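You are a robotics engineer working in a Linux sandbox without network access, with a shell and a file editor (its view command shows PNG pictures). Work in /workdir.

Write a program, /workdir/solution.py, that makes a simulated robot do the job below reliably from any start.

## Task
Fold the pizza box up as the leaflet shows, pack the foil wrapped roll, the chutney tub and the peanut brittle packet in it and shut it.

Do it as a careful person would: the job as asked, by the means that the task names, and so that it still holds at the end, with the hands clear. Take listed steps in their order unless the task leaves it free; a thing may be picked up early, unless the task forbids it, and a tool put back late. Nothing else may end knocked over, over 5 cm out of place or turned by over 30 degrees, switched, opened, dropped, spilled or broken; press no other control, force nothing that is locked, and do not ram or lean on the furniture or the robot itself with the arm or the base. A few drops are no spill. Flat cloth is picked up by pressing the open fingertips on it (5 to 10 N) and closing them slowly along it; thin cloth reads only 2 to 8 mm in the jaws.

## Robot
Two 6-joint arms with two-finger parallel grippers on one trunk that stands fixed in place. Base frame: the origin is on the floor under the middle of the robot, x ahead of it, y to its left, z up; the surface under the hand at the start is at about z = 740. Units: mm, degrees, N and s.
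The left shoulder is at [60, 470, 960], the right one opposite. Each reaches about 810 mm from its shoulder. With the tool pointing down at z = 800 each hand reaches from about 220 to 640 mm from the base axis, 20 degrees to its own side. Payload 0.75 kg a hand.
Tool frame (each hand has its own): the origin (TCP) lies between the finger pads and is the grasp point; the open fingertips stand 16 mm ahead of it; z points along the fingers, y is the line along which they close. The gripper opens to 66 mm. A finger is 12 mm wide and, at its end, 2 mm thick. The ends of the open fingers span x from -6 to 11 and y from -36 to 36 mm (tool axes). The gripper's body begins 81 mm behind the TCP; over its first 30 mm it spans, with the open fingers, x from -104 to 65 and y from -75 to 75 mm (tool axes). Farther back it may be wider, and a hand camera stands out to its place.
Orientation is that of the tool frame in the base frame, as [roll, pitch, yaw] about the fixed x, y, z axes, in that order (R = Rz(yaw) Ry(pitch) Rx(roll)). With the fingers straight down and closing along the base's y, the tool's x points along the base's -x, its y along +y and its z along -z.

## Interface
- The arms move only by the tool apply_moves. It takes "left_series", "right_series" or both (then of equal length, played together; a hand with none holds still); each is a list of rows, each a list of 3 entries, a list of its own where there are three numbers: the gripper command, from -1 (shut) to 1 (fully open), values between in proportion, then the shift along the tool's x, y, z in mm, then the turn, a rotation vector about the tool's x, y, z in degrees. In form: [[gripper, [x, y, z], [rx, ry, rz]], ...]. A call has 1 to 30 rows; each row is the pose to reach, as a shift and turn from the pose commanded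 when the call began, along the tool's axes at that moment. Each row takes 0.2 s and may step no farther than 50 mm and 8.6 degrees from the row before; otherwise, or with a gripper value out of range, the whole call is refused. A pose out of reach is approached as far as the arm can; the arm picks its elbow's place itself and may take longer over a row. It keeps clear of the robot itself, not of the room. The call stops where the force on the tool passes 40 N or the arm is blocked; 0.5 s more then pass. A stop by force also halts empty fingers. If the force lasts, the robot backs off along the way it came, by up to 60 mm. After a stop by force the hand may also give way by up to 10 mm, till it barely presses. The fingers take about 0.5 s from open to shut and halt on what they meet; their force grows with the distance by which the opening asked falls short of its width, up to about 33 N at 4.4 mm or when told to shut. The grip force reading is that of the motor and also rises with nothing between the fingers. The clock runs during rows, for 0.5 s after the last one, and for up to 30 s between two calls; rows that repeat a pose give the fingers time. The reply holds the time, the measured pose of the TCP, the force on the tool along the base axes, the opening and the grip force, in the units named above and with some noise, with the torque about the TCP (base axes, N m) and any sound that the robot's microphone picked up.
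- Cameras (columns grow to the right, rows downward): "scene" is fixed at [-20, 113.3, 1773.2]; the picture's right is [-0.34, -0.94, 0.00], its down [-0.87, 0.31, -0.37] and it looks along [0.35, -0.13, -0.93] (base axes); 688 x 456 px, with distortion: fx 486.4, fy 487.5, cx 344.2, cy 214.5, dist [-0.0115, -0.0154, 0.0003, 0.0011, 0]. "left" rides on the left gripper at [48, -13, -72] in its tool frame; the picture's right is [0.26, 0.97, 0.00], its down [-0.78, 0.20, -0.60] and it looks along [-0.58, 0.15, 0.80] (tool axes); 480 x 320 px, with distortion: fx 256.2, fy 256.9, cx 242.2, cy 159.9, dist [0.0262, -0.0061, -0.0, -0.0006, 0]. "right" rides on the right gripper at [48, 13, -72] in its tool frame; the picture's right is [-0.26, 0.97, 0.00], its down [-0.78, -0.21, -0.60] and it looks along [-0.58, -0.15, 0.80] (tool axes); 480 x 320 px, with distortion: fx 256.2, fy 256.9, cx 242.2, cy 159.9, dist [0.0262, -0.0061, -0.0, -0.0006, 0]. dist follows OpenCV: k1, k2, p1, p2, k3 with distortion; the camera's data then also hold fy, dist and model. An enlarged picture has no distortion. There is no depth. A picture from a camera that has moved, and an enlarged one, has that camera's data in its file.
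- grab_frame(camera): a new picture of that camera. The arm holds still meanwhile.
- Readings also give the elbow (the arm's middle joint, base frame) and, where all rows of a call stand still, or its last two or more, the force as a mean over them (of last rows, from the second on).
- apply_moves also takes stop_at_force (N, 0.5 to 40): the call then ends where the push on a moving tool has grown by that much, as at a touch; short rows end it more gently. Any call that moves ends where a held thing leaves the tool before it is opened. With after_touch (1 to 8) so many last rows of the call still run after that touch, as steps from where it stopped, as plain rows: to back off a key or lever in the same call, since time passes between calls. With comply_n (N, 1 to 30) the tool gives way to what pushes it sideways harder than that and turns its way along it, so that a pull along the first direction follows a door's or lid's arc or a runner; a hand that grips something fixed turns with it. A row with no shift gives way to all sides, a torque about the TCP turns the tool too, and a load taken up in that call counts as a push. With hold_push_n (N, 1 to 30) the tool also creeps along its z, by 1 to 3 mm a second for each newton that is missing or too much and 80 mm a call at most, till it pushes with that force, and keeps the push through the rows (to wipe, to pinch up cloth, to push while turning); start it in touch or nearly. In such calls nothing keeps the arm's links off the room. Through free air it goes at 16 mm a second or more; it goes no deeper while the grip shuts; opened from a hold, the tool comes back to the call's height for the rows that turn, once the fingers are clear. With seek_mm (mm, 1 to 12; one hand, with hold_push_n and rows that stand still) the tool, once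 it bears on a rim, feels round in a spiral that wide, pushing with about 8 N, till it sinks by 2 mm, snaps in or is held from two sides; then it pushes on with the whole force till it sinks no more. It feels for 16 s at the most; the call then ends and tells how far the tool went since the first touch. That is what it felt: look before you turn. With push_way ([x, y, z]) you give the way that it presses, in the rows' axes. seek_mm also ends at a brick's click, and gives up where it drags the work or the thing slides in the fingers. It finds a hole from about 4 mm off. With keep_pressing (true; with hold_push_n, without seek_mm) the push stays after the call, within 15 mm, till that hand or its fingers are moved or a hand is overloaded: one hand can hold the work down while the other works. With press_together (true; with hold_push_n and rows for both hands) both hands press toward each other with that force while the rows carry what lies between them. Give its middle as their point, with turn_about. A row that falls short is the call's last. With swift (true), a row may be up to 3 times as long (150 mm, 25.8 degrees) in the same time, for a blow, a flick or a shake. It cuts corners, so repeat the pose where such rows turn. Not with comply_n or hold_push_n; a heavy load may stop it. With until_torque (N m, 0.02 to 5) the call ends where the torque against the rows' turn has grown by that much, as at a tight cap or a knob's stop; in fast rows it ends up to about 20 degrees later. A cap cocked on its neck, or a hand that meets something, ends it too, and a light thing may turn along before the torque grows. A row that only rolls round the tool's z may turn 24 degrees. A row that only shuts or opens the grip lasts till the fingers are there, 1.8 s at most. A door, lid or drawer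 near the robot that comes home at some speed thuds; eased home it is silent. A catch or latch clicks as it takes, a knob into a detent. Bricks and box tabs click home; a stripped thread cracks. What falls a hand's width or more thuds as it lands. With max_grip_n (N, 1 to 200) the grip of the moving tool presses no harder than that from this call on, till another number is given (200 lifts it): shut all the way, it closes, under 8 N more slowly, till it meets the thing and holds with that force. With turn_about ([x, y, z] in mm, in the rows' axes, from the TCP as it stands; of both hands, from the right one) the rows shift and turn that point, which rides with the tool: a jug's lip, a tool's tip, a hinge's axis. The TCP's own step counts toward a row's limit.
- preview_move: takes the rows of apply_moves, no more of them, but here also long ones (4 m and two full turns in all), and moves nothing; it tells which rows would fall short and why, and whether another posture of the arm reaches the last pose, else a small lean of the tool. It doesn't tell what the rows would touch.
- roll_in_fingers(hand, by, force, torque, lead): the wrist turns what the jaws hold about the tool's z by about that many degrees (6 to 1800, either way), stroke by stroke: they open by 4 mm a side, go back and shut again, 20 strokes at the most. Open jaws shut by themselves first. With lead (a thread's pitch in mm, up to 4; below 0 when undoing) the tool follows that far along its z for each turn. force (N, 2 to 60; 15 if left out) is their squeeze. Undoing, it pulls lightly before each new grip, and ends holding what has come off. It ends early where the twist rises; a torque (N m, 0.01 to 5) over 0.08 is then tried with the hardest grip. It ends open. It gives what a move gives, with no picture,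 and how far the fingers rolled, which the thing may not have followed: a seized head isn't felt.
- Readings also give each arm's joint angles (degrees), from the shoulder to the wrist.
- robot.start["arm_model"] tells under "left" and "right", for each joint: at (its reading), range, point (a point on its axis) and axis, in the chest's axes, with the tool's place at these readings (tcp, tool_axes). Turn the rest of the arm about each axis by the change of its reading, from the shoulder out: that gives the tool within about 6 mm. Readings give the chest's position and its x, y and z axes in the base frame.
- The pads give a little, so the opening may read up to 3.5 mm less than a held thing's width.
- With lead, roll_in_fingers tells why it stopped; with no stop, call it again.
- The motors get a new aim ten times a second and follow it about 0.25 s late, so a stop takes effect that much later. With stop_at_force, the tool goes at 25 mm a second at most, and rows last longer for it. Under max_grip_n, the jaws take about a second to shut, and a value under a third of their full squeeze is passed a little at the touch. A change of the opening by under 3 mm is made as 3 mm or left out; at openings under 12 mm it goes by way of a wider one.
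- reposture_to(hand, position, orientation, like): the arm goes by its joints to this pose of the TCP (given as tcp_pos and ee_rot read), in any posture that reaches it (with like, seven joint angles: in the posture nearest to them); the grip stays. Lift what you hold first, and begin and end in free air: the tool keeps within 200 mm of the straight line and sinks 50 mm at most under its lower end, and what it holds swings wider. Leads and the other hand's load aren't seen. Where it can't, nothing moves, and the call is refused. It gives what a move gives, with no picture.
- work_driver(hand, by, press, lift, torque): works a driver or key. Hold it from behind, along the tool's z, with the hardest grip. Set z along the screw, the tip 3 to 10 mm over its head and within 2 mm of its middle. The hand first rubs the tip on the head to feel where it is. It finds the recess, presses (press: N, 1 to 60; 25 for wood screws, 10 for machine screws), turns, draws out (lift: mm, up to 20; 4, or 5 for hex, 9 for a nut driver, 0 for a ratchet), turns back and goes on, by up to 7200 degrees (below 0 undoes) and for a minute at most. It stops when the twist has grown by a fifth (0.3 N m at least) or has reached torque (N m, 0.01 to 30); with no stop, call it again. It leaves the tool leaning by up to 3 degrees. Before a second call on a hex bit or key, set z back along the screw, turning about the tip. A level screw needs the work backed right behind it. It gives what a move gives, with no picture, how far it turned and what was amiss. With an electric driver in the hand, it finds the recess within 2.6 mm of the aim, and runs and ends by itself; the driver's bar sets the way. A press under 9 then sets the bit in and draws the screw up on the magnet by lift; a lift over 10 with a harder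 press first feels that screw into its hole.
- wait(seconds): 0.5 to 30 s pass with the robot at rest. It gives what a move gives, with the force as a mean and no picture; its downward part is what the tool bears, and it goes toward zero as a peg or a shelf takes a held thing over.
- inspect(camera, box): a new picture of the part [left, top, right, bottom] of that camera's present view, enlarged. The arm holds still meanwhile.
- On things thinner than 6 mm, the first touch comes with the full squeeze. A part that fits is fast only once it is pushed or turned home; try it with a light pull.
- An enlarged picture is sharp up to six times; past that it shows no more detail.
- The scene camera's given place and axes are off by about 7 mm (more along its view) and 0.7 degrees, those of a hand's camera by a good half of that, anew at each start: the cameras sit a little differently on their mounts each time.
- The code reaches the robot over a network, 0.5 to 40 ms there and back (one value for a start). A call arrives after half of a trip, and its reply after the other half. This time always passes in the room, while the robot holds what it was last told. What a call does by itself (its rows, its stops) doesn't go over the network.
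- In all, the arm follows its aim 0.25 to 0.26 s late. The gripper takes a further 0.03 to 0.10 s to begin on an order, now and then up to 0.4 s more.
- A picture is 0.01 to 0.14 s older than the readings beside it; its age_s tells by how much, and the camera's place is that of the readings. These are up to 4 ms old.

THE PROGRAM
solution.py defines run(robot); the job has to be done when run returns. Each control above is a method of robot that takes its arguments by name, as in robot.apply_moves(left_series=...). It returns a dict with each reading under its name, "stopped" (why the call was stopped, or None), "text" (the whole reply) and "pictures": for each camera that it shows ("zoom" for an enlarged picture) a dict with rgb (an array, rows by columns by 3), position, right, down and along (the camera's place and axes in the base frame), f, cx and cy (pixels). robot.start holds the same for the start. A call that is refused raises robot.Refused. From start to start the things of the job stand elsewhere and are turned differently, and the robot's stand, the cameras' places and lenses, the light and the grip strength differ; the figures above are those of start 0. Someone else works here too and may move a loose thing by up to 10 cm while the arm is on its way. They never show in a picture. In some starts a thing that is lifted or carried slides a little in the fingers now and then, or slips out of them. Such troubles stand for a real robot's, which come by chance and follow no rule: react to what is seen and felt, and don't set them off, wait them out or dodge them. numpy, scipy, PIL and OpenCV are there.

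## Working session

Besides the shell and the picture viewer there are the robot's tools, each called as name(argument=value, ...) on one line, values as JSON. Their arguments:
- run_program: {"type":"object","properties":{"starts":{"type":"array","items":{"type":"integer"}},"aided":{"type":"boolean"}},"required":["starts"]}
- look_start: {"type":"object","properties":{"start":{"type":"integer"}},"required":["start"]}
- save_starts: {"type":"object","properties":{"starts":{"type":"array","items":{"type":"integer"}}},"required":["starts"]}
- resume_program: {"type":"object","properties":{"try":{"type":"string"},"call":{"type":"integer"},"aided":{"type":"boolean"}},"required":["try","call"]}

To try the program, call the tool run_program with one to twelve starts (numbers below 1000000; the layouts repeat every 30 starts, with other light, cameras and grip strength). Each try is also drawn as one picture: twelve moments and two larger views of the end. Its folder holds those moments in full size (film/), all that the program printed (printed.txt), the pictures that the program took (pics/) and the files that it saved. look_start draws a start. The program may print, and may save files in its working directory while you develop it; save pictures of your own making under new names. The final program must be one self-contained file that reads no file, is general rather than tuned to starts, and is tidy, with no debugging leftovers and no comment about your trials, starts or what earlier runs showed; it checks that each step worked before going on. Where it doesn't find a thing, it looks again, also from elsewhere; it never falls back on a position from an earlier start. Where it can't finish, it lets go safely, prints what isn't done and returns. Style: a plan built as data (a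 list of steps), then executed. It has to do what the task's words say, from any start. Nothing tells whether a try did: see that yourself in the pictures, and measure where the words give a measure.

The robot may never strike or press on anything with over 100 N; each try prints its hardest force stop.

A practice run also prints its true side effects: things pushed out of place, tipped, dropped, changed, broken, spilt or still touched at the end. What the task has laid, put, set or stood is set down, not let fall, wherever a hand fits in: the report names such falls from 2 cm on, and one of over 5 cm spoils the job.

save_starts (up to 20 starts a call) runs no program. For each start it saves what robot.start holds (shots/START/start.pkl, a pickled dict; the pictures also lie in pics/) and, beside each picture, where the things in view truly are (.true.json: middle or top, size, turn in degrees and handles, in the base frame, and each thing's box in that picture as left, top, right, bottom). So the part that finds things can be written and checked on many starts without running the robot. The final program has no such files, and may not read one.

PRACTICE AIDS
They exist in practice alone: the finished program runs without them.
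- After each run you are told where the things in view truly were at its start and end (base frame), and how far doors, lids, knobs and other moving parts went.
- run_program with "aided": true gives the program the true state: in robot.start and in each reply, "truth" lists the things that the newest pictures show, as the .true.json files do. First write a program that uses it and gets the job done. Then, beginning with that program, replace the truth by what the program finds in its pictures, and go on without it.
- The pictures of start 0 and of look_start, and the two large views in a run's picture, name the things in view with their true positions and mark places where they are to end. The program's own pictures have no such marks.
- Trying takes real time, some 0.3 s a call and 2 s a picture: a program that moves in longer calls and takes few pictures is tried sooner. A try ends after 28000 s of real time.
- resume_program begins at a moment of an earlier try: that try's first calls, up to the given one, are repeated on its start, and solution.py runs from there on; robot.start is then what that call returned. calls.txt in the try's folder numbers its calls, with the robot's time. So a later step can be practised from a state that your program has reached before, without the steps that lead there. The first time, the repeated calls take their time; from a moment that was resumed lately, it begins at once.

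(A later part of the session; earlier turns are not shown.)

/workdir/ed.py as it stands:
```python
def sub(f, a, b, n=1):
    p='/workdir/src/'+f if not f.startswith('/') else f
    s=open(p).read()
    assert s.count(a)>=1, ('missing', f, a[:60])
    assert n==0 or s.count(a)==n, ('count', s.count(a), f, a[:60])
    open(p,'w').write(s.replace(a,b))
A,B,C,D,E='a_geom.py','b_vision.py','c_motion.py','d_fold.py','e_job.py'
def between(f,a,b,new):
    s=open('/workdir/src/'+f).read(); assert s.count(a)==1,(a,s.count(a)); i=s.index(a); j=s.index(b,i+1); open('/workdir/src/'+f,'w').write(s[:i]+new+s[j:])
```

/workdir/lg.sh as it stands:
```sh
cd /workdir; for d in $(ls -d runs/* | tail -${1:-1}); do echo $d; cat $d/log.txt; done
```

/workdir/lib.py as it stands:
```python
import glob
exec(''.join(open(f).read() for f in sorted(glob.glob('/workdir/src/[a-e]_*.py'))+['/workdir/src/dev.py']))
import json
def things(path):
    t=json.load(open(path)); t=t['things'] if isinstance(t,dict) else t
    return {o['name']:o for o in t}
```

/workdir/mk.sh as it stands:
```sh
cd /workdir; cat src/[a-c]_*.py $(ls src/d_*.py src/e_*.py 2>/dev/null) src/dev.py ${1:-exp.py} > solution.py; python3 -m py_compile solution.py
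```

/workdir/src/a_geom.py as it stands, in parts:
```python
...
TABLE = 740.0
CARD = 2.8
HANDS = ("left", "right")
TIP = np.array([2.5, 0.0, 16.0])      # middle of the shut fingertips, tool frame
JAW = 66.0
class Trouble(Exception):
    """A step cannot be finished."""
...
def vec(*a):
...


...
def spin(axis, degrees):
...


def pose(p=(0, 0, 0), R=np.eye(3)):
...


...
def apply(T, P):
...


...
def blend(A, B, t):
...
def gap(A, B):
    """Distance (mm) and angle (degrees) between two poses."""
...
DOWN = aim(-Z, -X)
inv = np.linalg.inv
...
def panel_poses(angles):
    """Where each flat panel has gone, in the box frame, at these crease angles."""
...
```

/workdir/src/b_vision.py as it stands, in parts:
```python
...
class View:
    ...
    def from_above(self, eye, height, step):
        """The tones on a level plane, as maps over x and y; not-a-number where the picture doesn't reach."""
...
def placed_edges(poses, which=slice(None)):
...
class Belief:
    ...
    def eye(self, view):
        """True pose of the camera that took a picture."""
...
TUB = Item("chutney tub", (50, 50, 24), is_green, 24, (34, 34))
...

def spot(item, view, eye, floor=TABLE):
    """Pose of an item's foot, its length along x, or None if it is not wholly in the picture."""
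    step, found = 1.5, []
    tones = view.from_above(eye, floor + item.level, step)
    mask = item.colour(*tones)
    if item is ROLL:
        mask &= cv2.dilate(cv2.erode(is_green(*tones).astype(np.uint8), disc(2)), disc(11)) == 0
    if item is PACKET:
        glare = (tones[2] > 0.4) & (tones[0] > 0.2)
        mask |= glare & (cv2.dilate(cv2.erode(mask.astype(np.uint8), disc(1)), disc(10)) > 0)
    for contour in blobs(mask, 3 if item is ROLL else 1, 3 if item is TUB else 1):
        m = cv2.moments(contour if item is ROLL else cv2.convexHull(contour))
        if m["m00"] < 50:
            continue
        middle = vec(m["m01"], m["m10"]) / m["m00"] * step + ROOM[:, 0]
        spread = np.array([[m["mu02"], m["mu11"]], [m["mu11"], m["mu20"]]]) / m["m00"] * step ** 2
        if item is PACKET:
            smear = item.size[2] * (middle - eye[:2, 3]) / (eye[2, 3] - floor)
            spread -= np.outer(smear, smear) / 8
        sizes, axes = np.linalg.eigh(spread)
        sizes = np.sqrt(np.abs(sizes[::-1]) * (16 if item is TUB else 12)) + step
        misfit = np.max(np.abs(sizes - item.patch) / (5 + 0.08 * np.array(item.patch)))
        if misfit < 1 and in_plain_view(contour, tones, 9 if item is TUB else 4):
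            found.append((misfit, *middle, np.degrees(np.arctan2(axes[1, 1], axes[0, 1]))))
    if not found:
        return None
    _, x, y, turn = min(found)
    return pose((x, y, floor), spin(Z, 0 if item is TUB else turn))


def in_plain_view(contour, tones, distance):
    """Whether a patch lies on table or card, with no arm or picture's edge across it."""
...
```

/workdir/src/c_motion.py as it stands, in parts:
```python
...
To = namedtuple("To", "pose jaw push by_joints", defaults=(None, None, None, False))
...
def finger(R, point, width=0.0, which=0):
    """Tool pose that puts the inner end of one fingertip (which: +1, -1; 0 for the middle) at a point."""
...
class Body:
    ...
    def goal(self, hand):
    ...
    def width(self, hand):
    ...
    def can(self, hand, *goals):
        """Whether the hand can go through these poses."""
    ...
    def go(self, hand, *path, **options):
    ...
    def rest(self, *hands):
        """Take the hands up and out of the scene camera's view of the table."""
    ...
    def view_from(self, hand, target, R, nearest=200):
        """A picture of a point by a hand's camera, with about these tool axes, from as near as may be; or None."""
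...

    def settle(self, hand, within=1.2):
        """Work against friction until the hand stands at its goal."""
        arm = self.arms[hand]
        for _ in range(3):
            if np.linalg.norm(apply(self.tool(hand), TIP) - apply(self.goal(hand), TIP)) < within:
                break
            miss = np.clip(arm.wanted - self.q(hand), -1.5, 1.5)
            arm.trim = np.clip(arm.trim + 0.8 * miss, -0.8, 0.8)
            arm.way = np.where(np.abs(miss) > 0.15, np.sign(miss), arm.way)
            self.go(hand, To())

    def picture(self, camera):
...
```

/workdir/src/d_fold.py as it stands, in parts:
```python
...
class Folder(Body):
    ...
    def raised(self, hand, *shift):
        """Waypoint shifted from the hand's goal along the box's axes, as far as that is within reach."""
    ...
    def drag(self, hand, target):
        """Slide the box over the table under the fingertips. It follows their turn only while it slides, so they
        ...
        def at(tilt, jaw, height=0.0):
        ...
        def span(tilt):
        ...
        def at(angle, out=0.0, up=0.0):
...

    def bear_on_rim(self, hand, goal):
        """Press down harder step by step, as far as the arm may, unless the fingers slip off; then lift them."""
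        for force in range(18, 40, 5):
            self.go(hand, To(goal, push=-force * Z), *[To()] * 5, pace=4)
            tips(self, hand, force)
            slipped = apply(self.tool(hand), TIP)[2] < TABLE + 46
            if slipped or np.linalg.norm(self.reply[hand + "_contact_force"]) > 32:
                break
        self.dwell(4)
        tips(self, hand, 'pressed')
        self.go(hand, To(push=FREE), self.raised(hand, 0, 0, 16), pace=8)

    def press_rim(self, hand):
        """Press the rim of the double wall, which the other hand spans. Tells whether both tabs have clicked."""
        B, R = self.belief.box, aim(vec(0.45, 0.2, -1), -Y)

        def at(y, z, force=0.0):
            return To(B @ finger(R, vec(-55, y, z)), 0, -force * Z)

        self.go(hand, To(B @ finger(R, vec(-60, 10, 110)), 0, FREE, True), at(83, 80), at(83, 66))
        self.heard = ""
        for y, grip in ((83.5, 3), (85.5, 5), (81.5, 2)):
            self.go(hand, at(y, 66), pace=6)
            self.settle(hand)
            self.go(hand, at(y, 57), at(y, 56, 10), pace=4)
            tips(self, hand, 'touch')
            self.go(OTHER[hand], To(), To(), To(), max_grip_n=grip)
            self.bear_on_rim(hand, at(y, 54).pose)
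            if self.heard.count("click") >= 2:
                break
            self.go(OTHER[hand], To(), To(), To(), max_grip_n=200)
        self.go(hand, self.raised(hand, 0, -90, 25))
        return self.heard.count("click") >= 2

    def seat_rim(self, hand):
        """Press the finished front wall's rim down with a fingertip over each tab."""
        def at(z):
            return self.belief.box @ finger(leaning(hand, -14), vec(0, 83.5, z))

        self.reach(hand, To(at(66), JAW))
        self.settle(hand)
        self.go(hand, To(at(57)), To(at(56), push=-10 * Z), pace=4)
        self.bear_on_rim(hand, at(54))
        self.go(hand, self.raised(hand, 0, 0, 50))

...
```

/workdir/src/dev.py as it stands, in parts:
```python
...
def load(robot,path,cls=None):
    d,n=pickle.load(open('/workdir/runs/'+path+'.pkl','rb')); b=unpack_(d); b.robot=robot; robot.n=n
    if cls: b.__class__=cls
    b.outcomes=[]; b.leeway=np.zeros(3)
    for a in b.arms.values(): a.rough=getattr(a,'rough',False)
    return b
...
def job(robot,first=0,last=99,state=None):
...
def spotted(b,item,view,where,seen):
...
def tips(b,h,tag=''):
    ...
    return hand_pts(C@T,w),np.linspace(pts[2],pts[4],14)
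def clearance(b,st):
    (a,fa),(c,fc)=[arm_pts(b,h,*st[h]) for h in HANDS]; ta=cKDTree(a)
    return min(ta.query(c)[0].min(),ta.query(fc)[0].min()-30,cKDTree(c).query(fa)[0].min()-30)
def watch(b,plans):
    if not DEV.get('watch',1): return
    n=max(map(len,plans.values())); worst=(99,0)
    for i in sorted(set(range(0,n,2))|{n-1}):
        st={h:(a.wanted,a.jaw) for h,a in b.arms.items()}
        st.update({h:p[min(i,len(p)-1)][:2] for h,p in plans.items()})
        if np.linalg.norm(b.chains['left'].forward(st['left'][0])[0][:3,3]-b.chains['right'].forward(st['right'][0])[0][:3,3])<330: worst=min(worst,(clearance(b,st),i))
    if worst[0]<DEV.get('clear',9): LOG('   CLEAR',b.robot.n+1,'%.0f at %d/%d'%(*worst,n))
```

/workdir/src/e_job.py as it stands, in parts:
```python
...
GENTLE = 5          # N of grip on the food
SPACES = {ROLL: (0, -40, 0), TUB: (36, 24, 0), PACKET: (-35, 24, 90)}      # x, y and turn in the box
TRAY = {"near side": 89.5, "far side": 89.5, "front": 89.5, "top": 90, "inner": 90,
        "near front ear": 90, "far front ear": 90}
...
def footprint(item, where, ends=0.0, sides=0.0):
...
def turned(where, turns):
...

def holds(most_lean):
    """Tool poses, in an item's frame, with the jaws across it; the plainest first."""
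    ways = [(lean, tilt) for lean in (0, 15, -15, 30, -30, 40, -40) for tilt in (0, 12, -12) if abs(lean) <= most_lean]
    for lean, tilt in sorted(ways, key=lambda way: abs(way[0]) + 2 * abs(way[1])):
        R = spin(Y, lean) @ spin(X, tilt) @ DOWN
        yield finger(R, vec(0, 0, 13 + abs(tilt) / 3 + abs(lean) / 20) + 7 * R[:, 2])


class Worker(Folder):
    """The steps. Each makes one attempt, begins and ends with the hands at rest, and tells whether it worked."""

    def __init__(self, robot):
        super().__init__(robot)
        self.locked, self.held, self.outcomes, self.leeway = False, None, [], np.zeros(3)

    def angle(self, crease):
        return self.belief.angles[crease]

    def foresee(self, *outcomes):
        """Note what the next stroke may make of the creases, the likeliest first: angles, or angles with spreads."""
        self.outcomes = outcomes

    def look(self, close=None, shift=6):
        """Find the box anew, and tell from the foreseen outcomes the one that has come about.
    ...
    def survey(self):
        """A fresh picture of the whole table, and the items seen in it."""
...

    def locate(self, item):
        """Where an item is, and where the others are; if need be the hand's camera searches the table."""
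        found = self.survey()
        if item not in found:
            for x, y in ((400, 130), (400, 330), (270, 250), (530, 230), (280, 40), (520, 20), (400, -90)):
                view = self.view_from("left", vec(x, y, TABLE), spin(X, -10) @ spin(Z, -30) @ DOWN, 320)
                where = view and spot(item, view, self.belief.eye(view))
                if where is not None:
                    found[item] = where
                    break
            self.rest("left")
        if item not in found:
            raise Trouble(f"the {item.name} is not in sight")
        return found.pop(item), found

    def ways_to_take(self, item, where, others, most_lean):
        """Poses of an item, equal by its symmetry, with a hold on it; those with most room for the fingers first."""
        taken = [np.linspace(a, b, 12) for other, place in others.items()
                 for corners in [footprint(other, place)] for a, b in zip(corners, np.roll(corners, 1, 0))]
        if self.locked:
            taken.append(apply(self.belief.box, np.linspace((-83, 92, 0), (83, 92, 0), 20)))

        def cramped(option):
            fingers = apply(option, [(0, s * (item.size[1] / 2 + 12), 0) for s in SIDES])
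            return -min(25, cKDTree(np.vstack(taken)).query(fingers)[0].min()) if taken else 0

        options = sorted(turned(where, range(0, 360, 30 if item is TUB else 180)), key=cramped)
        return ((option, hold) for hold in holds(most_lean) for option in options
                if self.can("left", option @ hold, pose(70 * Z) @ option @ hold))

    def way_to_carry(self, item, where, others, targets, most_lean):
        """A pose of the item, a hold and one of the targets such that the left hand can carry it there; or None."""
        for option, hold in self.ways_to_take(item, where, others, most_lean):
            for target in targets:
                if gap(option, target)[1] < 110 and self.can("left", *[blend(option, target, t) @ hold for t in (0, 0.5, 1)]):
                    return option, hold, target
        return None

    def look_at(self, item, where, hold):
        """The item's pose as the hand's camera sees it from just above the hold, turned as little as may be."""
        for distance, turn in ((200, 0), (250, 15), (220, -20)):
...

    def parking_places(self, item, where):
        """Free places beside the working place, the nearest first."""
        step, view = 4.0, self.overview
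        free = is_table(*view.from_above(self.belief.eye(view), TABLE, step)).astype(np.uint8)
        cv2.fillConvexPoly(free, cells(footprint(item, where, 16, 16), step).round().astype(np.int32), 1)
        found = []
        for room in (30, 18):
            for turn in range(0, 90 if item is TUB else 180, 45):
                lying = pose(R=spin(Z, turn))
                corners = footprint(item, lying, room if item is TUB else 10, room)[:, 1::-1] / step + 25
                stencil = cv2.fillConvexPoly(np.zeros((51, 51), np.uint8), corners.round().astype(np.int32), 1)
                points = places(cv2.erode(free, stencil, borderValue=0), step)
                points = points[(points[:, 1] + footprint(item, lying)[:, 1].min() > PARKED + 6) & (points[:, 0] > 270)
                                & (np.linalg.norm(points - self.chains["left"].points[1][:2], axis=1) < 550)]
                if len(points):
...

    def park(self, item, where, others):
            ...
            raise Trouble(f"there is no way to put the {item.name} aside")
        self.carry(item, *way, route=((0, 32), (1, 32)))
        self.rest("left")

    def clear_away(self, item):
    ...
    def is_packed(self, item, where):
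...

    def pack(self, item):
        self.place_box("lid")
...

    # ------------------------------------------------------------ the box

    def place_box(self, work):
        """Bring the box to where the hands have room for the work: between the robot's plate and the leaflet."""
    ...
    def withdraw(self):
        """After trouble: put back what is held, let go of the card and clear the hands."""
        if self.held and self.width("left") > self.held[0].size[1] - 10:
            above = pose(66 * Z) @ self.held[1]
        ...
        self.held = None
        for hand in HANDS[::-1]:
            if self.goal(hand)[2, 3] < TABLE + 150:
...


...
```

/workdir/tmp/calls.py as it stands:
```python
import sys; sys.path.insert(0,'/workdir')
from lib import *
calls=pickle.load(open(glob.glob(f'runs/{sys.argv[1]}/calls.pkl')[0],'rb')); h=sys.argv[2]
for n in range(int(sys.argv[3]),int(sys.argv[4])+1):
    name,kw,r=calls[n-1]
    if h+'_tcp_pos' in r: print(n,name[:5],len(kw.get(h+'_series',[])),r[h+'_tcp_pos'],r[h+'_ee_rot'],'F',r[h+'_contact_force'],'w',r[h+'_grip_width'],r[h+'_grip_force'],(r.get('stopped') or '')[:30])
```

resume_program(try="080_start0", call=736, aided=true)

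```text
start 0: the program ran to its end; ended at 1634 s after 13 calls; force stops 0; side effects: none; picture: runs/084_start0/film.png
truly, at the start (base frame, mm): pizza box middle [356.0, -111.0, 741.0], turned -177.0 degrees; foil wrapped roll middle [491.0, 125.0, 752.0], turned 137.0 degrees; pizza box inside top [356.0, -113.0, 743.0], turned -177.0 degrees; chutney tub middle [352.0, 148.0, 752.0], turned 148.0 degrees; peanut brittle packet middle [301.0, 288.0, 749.0], turned 51.0 degrees; pizza box right side middle [249.0, -117.0, 741.0], turned to -0.0 degrees (shut 90.0, open 0.0); pizza box back wall middle [362.0, -223.0, 741.0], turned to -0.0 degrees (shut 90.0, open 0.0); pizza box right back ear middle [255.0, -228.0, 741.0], turned to 0.0 degrees (shut 90.0, open 0.0); pizza box left side middle [463.0, -105.0, 741.0], turned to -0.0 degrees (shut 90.0, open 0.0); pizza box front wall middle [350.0, 1.0, 741.0], turned to -0.0 degrees (shut 90.0, open 0.0); pizza box inner wall middle [347.0, 58.0, 741.0], turned to -0.0 degrees (shut 90.0, open 0.0); pizza box right front ear middle [243.0, -4.0, 741.0], turned to -0.0 degrees (shut 90.0, open 0.0); pizza box left back ear middle [469.0, -217.0, 741.0], turned to 0.0 degrees (shut 90.0, open 0.0); pizza box wall top middle [349.0, 30.0, 741.0], turned to -0.0 degrees (shut 90.0, open 0.0); pizza box left front ear middle [457.0, 7.0, 741.0], turned to -0.0 degrees (shut 90.0, open 0.0); pizza box lid middle [367.0, -330.0, 741.0], turned to 0.0 degrees (shut 90.0, open 0.0)
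truly, at the end (base frame, mm): pizza box middle [381.0, 47.0, 741.0], turned -180.0 degrees; pizza box wall top middle [381.0, 131.0, 792.0], turned to 94.0 degrees (shut 90.0, open 0.0); pizza box right front ear middle [328.0, 131.0, 767.0], turned to 89.6 degrees (shut 90.0, open 0.0)
truly, parts that move: pizza box right side turns from 90 (shut) to 0 (open) degrees: -0 at the start, -0 to 89.7 on the way, 89.7 at the end; pizza box back wall turns from 90 (shut) to 0 (open) degrees: -0 at the start, -0 to 87.6 on the way, 87.6 at the end; pizza box right back ear turns from 90 (shut) to 0 (open) degrees: 0 at the start, 0 to 89.8 on the way, 89.4 at the end; pizza box left side turns from 90 (shut) to 0 (open) degrees: -0 at the start, -0 to 89.7 on the way, 89.7 at the end; pizza box front wall turns from 90 (shut) to 0 (open) degrees: -0 at the start, -0 to 90.5 on the way, 89.5 at the end; pizza box inner wall turns from 90 (shut) to 0 (open) degrees: -0 at the start, -0 to 103.8 on the way, 86.5 at the end; pizza box right front ear turns from 90 (shut) to 0 (open) degrees: -0 at the start, -0 to 90 on the way, 89.6 at the end; pizza box left back ear turns from 90 (shut) to 0 (open) degrees: 0 at the start, 0 to 0 on the way, 0 at the end
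```

```bash
cd /workdir && sh lg.sh | cut -c1-170; python3 tmp/calls.py '084*' left 3 12
```

```text
runs/084_start0
== 24.1 press the front wall's tabs home (call 736, 0s)
740 18 l 31,83,56 -32,83,56 e -1,0,2 w 63.5 0.1 | 381,47,741 0 t0 ns=89 fs=89 front=90 top=77 inner=104 back=88 lid=93 nfe=90 nbe=90 fw=93 nw=89 flap=86 
741 23 l 31,83,55 -32,83,55 e -1,-1,1 w 63.5 0.1 | top=82 inner=99 
742 28 l 31,83,54 -32,83,54 e -1,-1,0 w 63.5 0.0 | top=86 inner=94 
743 33 l 31,83,54 -32,82,54 e -1,-1,0 w 63.5 0.0 | top=91 inner=90 
744 38 l 31,83,54 -32,82,53 e 0,-1,-1 w 63.5 0.1 | top=93 inner=87 
745 pressed l 31,83,53 -32,82,53 e 0,-1,-1 w 63.5 0.0 | 
749 look 99 96 67 372,43,-0 e-9,-4,-0 ns=90 fs=91 front=90 top=90/94 inner=90 back=87 lid=92 nfe=90/90 ffe=90 nbe=85 fbe=83 fw=95 nw=94 flap=88
DONE call 749
END sim 1634.2 real 16 cpu 1
3 apply 6 [380.0, 121.5, 809.6] [178.1, -14.4, 90.0] F [0.8, -0.6, 10.0] w 63.5 0.0 
4 apply 8 [380.1, 120.8, 809.5] [178.1, -14.1, 90.0] F [-0.1, -0.3, 16.6] w 63.5 0.1 
5 apply 7 [380.1, 120.6, 808.8] [178.2, -14.1, 90.0] F [-5.0, 7.3, 19.6] w 63.5 0.1 
6 apply 7 [379.9, 120.6, 808.0] [178.2, -14.1, 90.0] F [-1.0, 2.3, 23.7] w 63.5 0.0 
7 apply 7 [380.0, 120.3, 807.5] [178.2, -14.0, 90.0] F [-4.8, 6.1, 28.8] w 63.5 0.0 
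8 apply 7 [380.1, 120.3, 807.1] [178.1, -14.0, 90.0] F [1.9, -4.2, 36.2] w 63.5 0.1 
9 wait 0 [380.1, 120.3, 807.0] [178.1, -14.0, 90.0] F [2.1, -1.8, 36.1] w 63.5 0.0 
10 apply 7 [379.5, 121.9, 821.9] [178.4, -14.7, 89.6] F [0.0, -0.4, -7.8] w 63.5 0.0 
11 apply 2 [380.2, 121.3, 872.5] [178.2, -14.8, 89.6] F [0.0, -0.8, -6.3] w 63.5 0.0 
12 apply 20 [274.4, 507.8, 999.7] [178.4, 0.2, -179.9] F [7.8, 0.5, 3.6] w 63.5 0.0 
```

```bash
cd /workdir && python3 - <<'EOF'
from ed import *
sub(D,"def bear_on_rim(self, hand, goal):\n        \"\"\"Press down harder step by step, as far as the arm may, unless the fingers slip off; then lift them.\"\"\"","def bear_on_rim(self, hand, goal, most):\n        \"\"\"Press down harder step by step until the force passes `most` or the fingers slip off; then lift them.\"\"\"")
sub(D,'"_contact_force"]) > 32:','"_contact_force"]) > most:')
sub(D,"self.bear_on_rim(hand, at(y, 54).pose)","self.bear_on_rim(hand, at(y, 54).pose, 32)")
sub(D,"self.bear_on_rim(hand, at(54))","self.bear_on_rim(hand, at(54), 27)")
sub(B,'''def spot(item, view, eye, floor=TABLE):
    """Pose of an item's foot, its length along x, or None if it is not wholly in the picture."""
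    step, found = 1.5, []
    tones = view.from_above(eye, floor + item.level, step)''','''def spot(item, view, eye, roughly=False):
    """Pose of an item's foot, its length along x, or None if it is not wholly in the picture.
    Roughly, it may also lie askew or be partly hidden."""
    step, found = 1.5, []
    tones = view.from_above(eye, TABLE + item.level, step)''')
sub(B,"(eye[2, 3] - floor)","(eye[2, 3] - TABLE)")
sub(B,"if misfit < 1 and in_plain_view(contour, tones, 9 if item is TUB else 4):","if misfit < 3 if roughly else misfit < 1 and in_plain_view(contour, tones, 9 if item is TUB else 4):")
sub(B,"pose((x, y, floor), spin","pose((x, y, TABLE), spin")
between(E,'def holds(','class Worker','''def holds(most_lean):
    """Tool poses, in an item's frame, with the jaws across it; the plainest first."""
    ways = product((0, 15, -15, 30, -30, 40, -40), (0, 12, -12, 20, -20))
    for lean, tilt in sorted(ways, key=lambda way: abs(way[0]) + 2 * abs(way[1])):
        if abs(lean) <= most_lean:
            R = spin(Y, lean) @ spin(X, tilt) @ DOWN
            yield finger(R, vec(0, 0, 13 + abs(tilt) / 3 + abs(lean) / 20) + 7 * R[:, 2])


def clearance(tool, opening, obstacles):
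    """The least gap between these points and the wedge that the fingers span."""
    x, y, z = apply(inv(tool), obstacles).T
    back = TIP[2] - z
    return np.max([abs(x - TIP[0]) - 5 - 0.36 * back, abs(y) - opening / 2 - 2 - 0.31 * back, -back], axis=0).min(initial=99)


# How to move an item: its pose, the hold on it, the opening with which the fingers come down, and its new pose.
Way = namedtuple("Way", "where hold opening target")


''')
between(E,'    def locate(self','    def parking_places','''    def locate(self, item):
        """Where an item is, and where the others are; if need be the hand's camera searches the table."""
        found = self.survey()
        if item not in found:
            glimpse = spot(item, self.overview, self.belief.eye(self.overview), roughly=True)
            for x, y in SEARCH if glimpse is None else [glimpse[:2, 3]]:
                view = self.view_from("left", vec(x, y, TABLE), spin(X, -10) @ spin(Z, -30) @ DOWN, 320)
                where = view and spot(item, view, self.belief.eye(view))
                if where is not None or glimpse is not None:
                    found[item] = glimpse if where is None else where
                    break
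            self.rest("left")
        if item not in found:
            raise Trouble(f"the {item.name} is not in sight")
        return found.pop(item), found

    def obstacles(self, others):
        """Points along the raised edges of the box and the upper edges of the other items."""
        edges = apply(self.belief.box, placed_edges(panel_poses(self.belief.angles))[0])
        tops = [footprint(item, pose(item.size[2] * Z) @ where) for item, where in others.items()]
        return np.vstack([edges[edges[:, 2] > TABLE + 15]]
                         + [np.linspace(a, b, 24) for top in tops for a, b in zip(top, np.roll(top, 1, 0))])

    def way_to_carry(self, item, where, others, targets, most_lean):
        """The plainest way, with room for the fingers, for the left hand to take an item to one of the targets."""
        obstacles, breadth = self.obstacles(others), item.size[1]
        takes = product(holds(most_lean), (min(JAW, breadth + 22), breadth + 10),
                        turned(where, range(0, 360, 30 if item is TUB else 180)))
        for hold, opening, option in sorted(takes, key=lambda t: -min(4, clearance(t[2] @ t[0], t[1], obstacles))):
            if self.can("left", option @ hold, pose(70 * Z) @ option @ hold):
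                for target in targets:
                    if (gap(option, target)[1] < 110 and clearance(target @ hold, breadth + 6, obstacles) > 0
                            and self.can("left", *[blend(option, target, t) @ hold for t in (0, 0.5, 1)])):
                        return Way(option, hold, opening, target)
        return None

    def look_at(self, item, where, hold):
        """The item's pose as the hand's camera sees it from just above the hold, turned as little as may be."""
        for distance, turn, roughly in ((200, 0, False), (250, 15, False), (220, -20, False), (230, 0, True)):
            view = self.view_from("left", where[:3, 3] + 15 * Z, spin(Z, turn) @ (where @ hold)[:3, :3], distance)
            seen = view and spot(item, view, self.belief.eye(view), roughly)
            spotted(self, item, view, where, seen)
            if seen is not None:
                options = [pose(seen[:3, 3], where[:3, :3])] if item is TUB else turned(seen, (0, 180))
                return min(options, key=lambda option: gap(option, where)[1])
        raise Trouble(f"the {item.name} is not where it was")

    def route(self, start, target):
        """Poses for an item on its way: low, but over the box's walls where it comes near them."""
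        stops = [blend(start, target, share) for share in np.linspace(0, 1, 9)]
        near = [self.locked and gap(stop, self.belief.box)[0] < 185 for stop in stops]
        return [pose((68 if any(near[max(0, i - 1):i + 2]) else 32) * Z) @ stop for i, stop in enumerate(stops)]

    def carry(self, item, way):
        """Take an item and set it down at its target."""
        seen, hold = self.look_at(item, way.where, way.hold), way.hold
        if gap(seen, way.where)[0] > 25:
            raise Trouble(f"the {item.name} has been moved")
        self.go("left", To(pose(60 * Z) @ seen @ hold, way.opening), To(seen @ hold @ pose(-25 * Z)), max_grip_n=GENTLE)
        self.settle("left")
        self.go("left", To(seen @ hold), pace=8)
        self.settle("left", 2)
        self.go("left", To(jaw=0), To(), To())
        tips(self, 'left', 'took')
        if not item.size[2] - 6 < self.width("left") < item.size[1] + 5:
            raise Trouble(f"the fingers missed the {item.name}")
        self.held = Held(seen @ hold, self.width("left"))
        path = [To(stop @ hold) for stop in self.route(seen, way.target)]
        self.go("left", *path, To(pose(12 * Z) @ way.target @ hold), pace=20, carrying=True)
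        self.settle("left", 2, carrying=True)
        self.set_down(way.target @ hold)
        self.rest("left")

    def set_down(self, goal):
        self.go("left", To(pose(-1 * Z) @ goal), To(), pace=4, carrying=True)
        tips(self, 'left', 'down')
        if not self.is_holding():
            raise Trouble("what was carried has slipped from the fingers")
        self.go("left", To(jaw=self.held.width + 10), To(), To(), To())
        self.held, self.dropped = None, False
        self.go("left", To(self.goal("left") @ pose(-25 * Z)), pace=10)
        self.go("left", self.raised("left", 0, 0, 50))

    def is_holding(self):
        return self.width("left") > self.held.width - 8

''')
sub(E,'''Way = namedtuple("Way", "where hold opening target")
''','''Way = namedtuple("Way", "where hold opening target")
Held = namedtuple("Held", "taken_at width")
''')
sub(E,'''TRAY = {''','''SEARCH = (400, 130), (400, 330), (270, 250), (530, 230), (280, 40), (520, 20), (400, -90)
TRAY = {''')
sub(E,'''        self.carry(item, *way, route=((0, 32), (1, 32)))
        self.rest("left")
''','''        self.carry(item, way)
''')
between(E,'    def pack(self','    # ------------------------------------------------------------ the box','''    def recover(self, item):
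        """Put an item that has slipped from the fingers aside. If it lies against the box, slide that away first."""
        offset = apply(inv(self.belief.box), self.locate(item)[0][:3, 3])
        wall = np.abs(offset).argmax()
        if 85 < abs(offset[wall]) < 135:
            self.drag("left", self.belief.box @ pose(-55 * np.sign(offset[wall]) * np.eye(3)[wall]))
            self.rest("left")
            self.look(shift=30)
        self.park(item, *self.locate(item))

    def pack(self, item):
        if self.dropped:
            self.recover(item)
        self.place_box("lid")
        where, others = self.locate(item)
        x, y, turn = SPACES[item]
        way = self.way_to_carry(item, where, others, turned(self.belief.box @ pose((x, y, CARD)), (turn, turn + 180)), 15)
        if way is None:
            self.park(item, where, others)
            return False
        self.carry(item, way)
        self.look()
        return self.is_packed(item, self.locate(item)[0])

''')
between(E,'        if self.held and self.width','        for hand in HANDS[::-1]:','''        if self.held and self.is_holding():
            taken_at = self.held.taken_at
            self.go("left", self.raised("left", 0, 0, taken_at[2, 3] + 68 - self.goal("left")[2, 3]),
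                    To(pose(68 * Z) @ taken_at), To(pose(10 * Z) @ taken_at), pace=16)
            self.set_down(taken_at)
        self.held, self.dropped = None, self.dropped or self.held is not None
''')
sub(E,"self.locked, self.held, self.outcomes, self.leeway = False, None, [], np.zeros(3)","self.locked, self.held, self.dropped = False, None, False\n        self.outcomes, self.leeway = [], np.zeros(3)")
sub(C,"def settle(self, hand, within=1.2):","def settle(self, hand, within=1.2, **options):")
sub(C,"            self.go(hand, To())\n","            self.go(hand, To(), **options)\n")
sub('dev.py',"b.outcomes=[];","b.outcomes=[]; b.dropped=DEV.get('dropped',getattr(b,'dropped',False));")
sub('dev.py',"def clearance(b,st)","def clear_(b,st)"); sub('dev.py',"(clearance(b,st),i)","(clear_(b,st),i)")
EOF
cat > exp.py <<'EOF'
def main(robot):
    DEV['most']=3; DEV['tips']=1; DEV['dropped']=True
    job(robot,20,22,state='080_start6/s20_2')
EOF
sh mk.sh
```

```text
(no output)
```

resume_program(try="080_start6", call=721, aided=true)

```text
start 6: the program ran to its end; ended at 1729 s after 95 calls; force stops 0; side effects: snack roll was dropped, not set down; foil wrapped roll was let fall 9 cm into its place; picture: runs/085_start6/film.png
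truly, at the start (base frame, mm): pizza box middle [445.0, -153.0, 741.0], turned 171.0 degrees; foil wrapped roll middle [532.0, 95.0, 752.0], turned 56.0 degrees; pizza box inside top [445.0, -154.0, 743.0], turned 171.0 degrees; chutney tub middle [352.0, 74.0, 752.0], turned -47.0 degrees; peanut brittle packet middle [390.0, 207.0, 749.0], turned -50.0 degrees; pizza box right side middle [339.0, -137.0, 741.0], turned to -0.0 degrees (shut 90.0, open 0.0); pizza box right front ear middle [356.0, -25.0, 741.0], turned to -0.0 degrees (shut 90.0, open 0.0); pizza box right back ear middle [322.0, -247.0, 741.0], turned to 0.0 degrees (shut 90.0, open 0.0); pizza box front wall middle [462.0, -42.0, 741.0], turned to -0.0 degrees (shut 90.0, open 0.0); pizza box back wall middle [428.0, -264.0, 741.0], turned to -0.0 degrees (shut 90.0, open 0.0); pizza box wall top middle [466.0, -13.0, 741.0], turned to -0.0 degrees (shut 90.0, open 0.0); pizza box inner wall middle [471.0, 15.0, 741.0], turned to -0.0 degrees (shut 90.0, open 0.0); pizza box left side middle [551.0, -169.0, 741.0], turned to -0.0 degrees (shut 90.0, open 0.0); pizza box right lid wing middle [316.0, -358.0, 741.0], turned to 0.0 degrees (shut 90.0, open 0.0); pizza box left front ear middle [568.0, -58.0, 741.0], turned to -0.0 degrees (shut 90.0, open 0.0); pizza box left back ear middle [534.0, -279.0, 741.0], turned to 0.0 degrees (shut 90.0, open 0.0)
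truly, at the end (base frame, mm): pizza box middle [292.0, 30.0, 741.0], turned -179.0 degrees; foil wrapped roll middle [327.0, 80.0, 788.0], turned 20.0 degrees; pizza box inside top [292.0, 28.0, 743.0], turned -179.0 degrees; chutney tub middle [293.0, 216.0, 752.0], turned -47.0 degrees; peanut brittle packet middle [391.0, 227.0, 749.0], turned -91.0 degrees; pizza box lid flap middle [299.0, -232.0, 883.0], turned to 56.7 degrees (shut 90.0, open 0.0); pizza box wall top middle [290.0, 114.0, 793.0], turned to 76.1 degrees (shut 90.0, open 0.0); pizza box lid middle [297.0, -167.0, 815.0], turned to 3.7 degrees (shut 90.0, open 0.0); pizza box right lid wing middle [220.0, -160.0, 833.0], turned to 89.5 degrees (shut 90.0, open 0.0); pizza box front wall middle [290.0, 117.0, 767.0], turned to 89.6 degrees (shut 90.0, open 0.0)
truly, parts that move: pizza box right side turns from 90 (shut) to 0 (open) degrees: -0 at the start, -0 to 88.8 on the way, 88.4 at the end; pizza box right front ear turns from 90 (shut) to 0 (open) degrees: -0 at the start, -0 to 90 on the way, 89.9 at the end; pizza box right back ear turns from 90 (shut) to 0 (open) degrees: 0 at the start, 0 to 86 on the way, 85.8 at the end; pizza box front wall turns from 90 (shut) to 0 (open) degrees: -0 at the start, -0 to 89.6 on the way, 89.6 at the end; pizza box back wall turns from 90 (shut) to 0 (open) degrees: -0 at the start, -0 to 36.6 on the way, 31.6 at the end; pizza box wall top turns from 90 (shut) to 0 (open) degrees: -0 at the start, -0 to 76.2 on the way, 76.1 at the end; pizza box inner wall turns from 90 (shut) to 0 (open) degrees: -0 at the start, -0 to 102.8 on the way, 102.8 at the end; pizza box left side turns from 90 (shut) to 0 (open) degrees: -0 at the start, -0 to 88.5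 on the way, 88.5 at the end
```

```bash
cd /workdir && sh lg.sh | sed -E 's/ (ns|fs|[nf][fb]e|[nf]w|front|top|inner)=[^ ]+//g' | cut -c1-150
```

```text
runs/085_start6
== 20.1 pack the foil wrapped roll (call 721, 0s)
731 pin l -27,-2,12 37,-2,13 e 5,-2,7 w 63.8 0.1 | 367,43,741 -1 t0 back=36 lid=5 
732 dragged l -68,4,3 -3,6,3 e 20,5,-3 w 64.6 0.1 | 321,44,741 0 t0 back=33 
733 dragged l -83,-3,3 -18,-1,3 e 19,5,-3 w 64.3 0.0 | 307,35,741 1 t0 
738 look 49 295,13,1 e3,-17,-0 back=36 lid=7/4 flap=58/57
739 look 59 296,13,1 e4,-17,-0
748 spot f 336,87 None true 327,80,788
751 spot f 336,87 None true 327,80,788
TEXT 753 ["left hand out of reach, approached as far as the arm can: row 2 (row 2: the arm would meet the robot's body; short by 10.0 mm and 0.0 degre
754 spot f 336,87 None true 327,80,788
758 spot f 336,87 None true 327,80,788
TROUBLE 758 the foil wrapped roll is not where it was
761 look 49 295,13,1 e3,-17,-0
762 look 59 296,13,1 e4,-17,-0
== 20.2 pack the foil wrapped roll (call 762, 1650s)
775 spot f 336,87 None true 327,80,788
778 spot f 336,87 None true 327,80,788
TEXT 780 ["left hand out of reach, approached as far as the arm can: row 2 (row 2: the arm would meet the robot's body; short by 12.0 mm and 0.0 degre
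781 spot f 336,87 None true 327,80,788
785 spot f 336,87 None true 327,80,788
TROUBLE 785 the foil wrapped roll is not where it was
788 look 50 295,13,1 e3,-17,-0
789 look 59 296,13,1 e4,-17,-0
== 20.3 pack the foil wrapped roll (call 789, 1690s)
802 spot f 336,87 None true 327,80,788
805 spot f 336,87 None true 327,80,788
TEXT 807 ["left hand out of reach, approached as far as the arm can: row 2 (row 2: the arm would meet the robot's body; short by 10.0 mm and 0.0 degre
808 spot f 336,87 None true 327,80,788
812 spot f 336,87 None true 327,80,788
TROUBLE 812 the foil wrapped roll is not where it was
815 look 50 295,13,1 e3,-17,-0
816 look 59 296,13,1 e4,-17,-0
== 20.4 pack the foil wrapped roll (call 816, 1729s)
enough
END sim 1729.3 real 72 cpu 6
```

```bash
cd /workdir && ls && wc -l src/*.py && cat x.sh final.sh mk.sh sl.sh lg.sh
```

```text
__pycache__
bak
dry.py
ed.py
exp.py
final.sh
lg.sh
lib.py
mk.sh
mont.py
ov.py
pics
runs
shots
sl.sh
solution.py
src
start0
tmp
tspot.py
x.sh
  227 src/a_geom.py
  439 src/b_vision.py
  268 src/c_motion.py
  384 src/d_fold.py
  133 src/dev.py
  537 src/e_job.py
 1988 total
# usage: x.sh first last [state] [most] [tips]
cd /workdir; S=None; [ -n "$3" ] && [ "$3" != "-" ] && S="'$3'"
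printf "\ndef main(robot):\n    DEV['most']=${4:-1}; DEV['tips']=${5:-1}\n    job(robot,$1,$2,state=$S)\n" > exp.py; sh mk.sh
# builds the stripped, final solution.py
cd /workdir; cat src/[a-e]_*.py | grep -vE "^\s*(tips|watch|looked|calibrated|spotted|begin|troubled|note)\(" > solution.py; python3 -m py_compile solution.py; python3 -m pyflakes solution.py 2>/dev/null; wc -l solution.py
cd /workdir; cat src/[a-c]_*.py $(ls src/d_*.py src/e_*.py 2>/dev/null) src/dev.py ${1:-exp.py} > solution.py; python3 -m py_compile solution.py
cd /workdir; for d in $(ls -d runs/* | tail -${1:-1}); do echo $d; grep -E "^== [0-9]+\.[2-9]|TROUBLE|FAILED|DONE|enough|END|Error|File|CLEAR.* -?[0-9] at" $d/log.txt | cut -c1-170; done
cd /workdir; for d in $(ls -d runs/* | tail -${1:-1}); do echo $d; cat $d/log.txt; done
```

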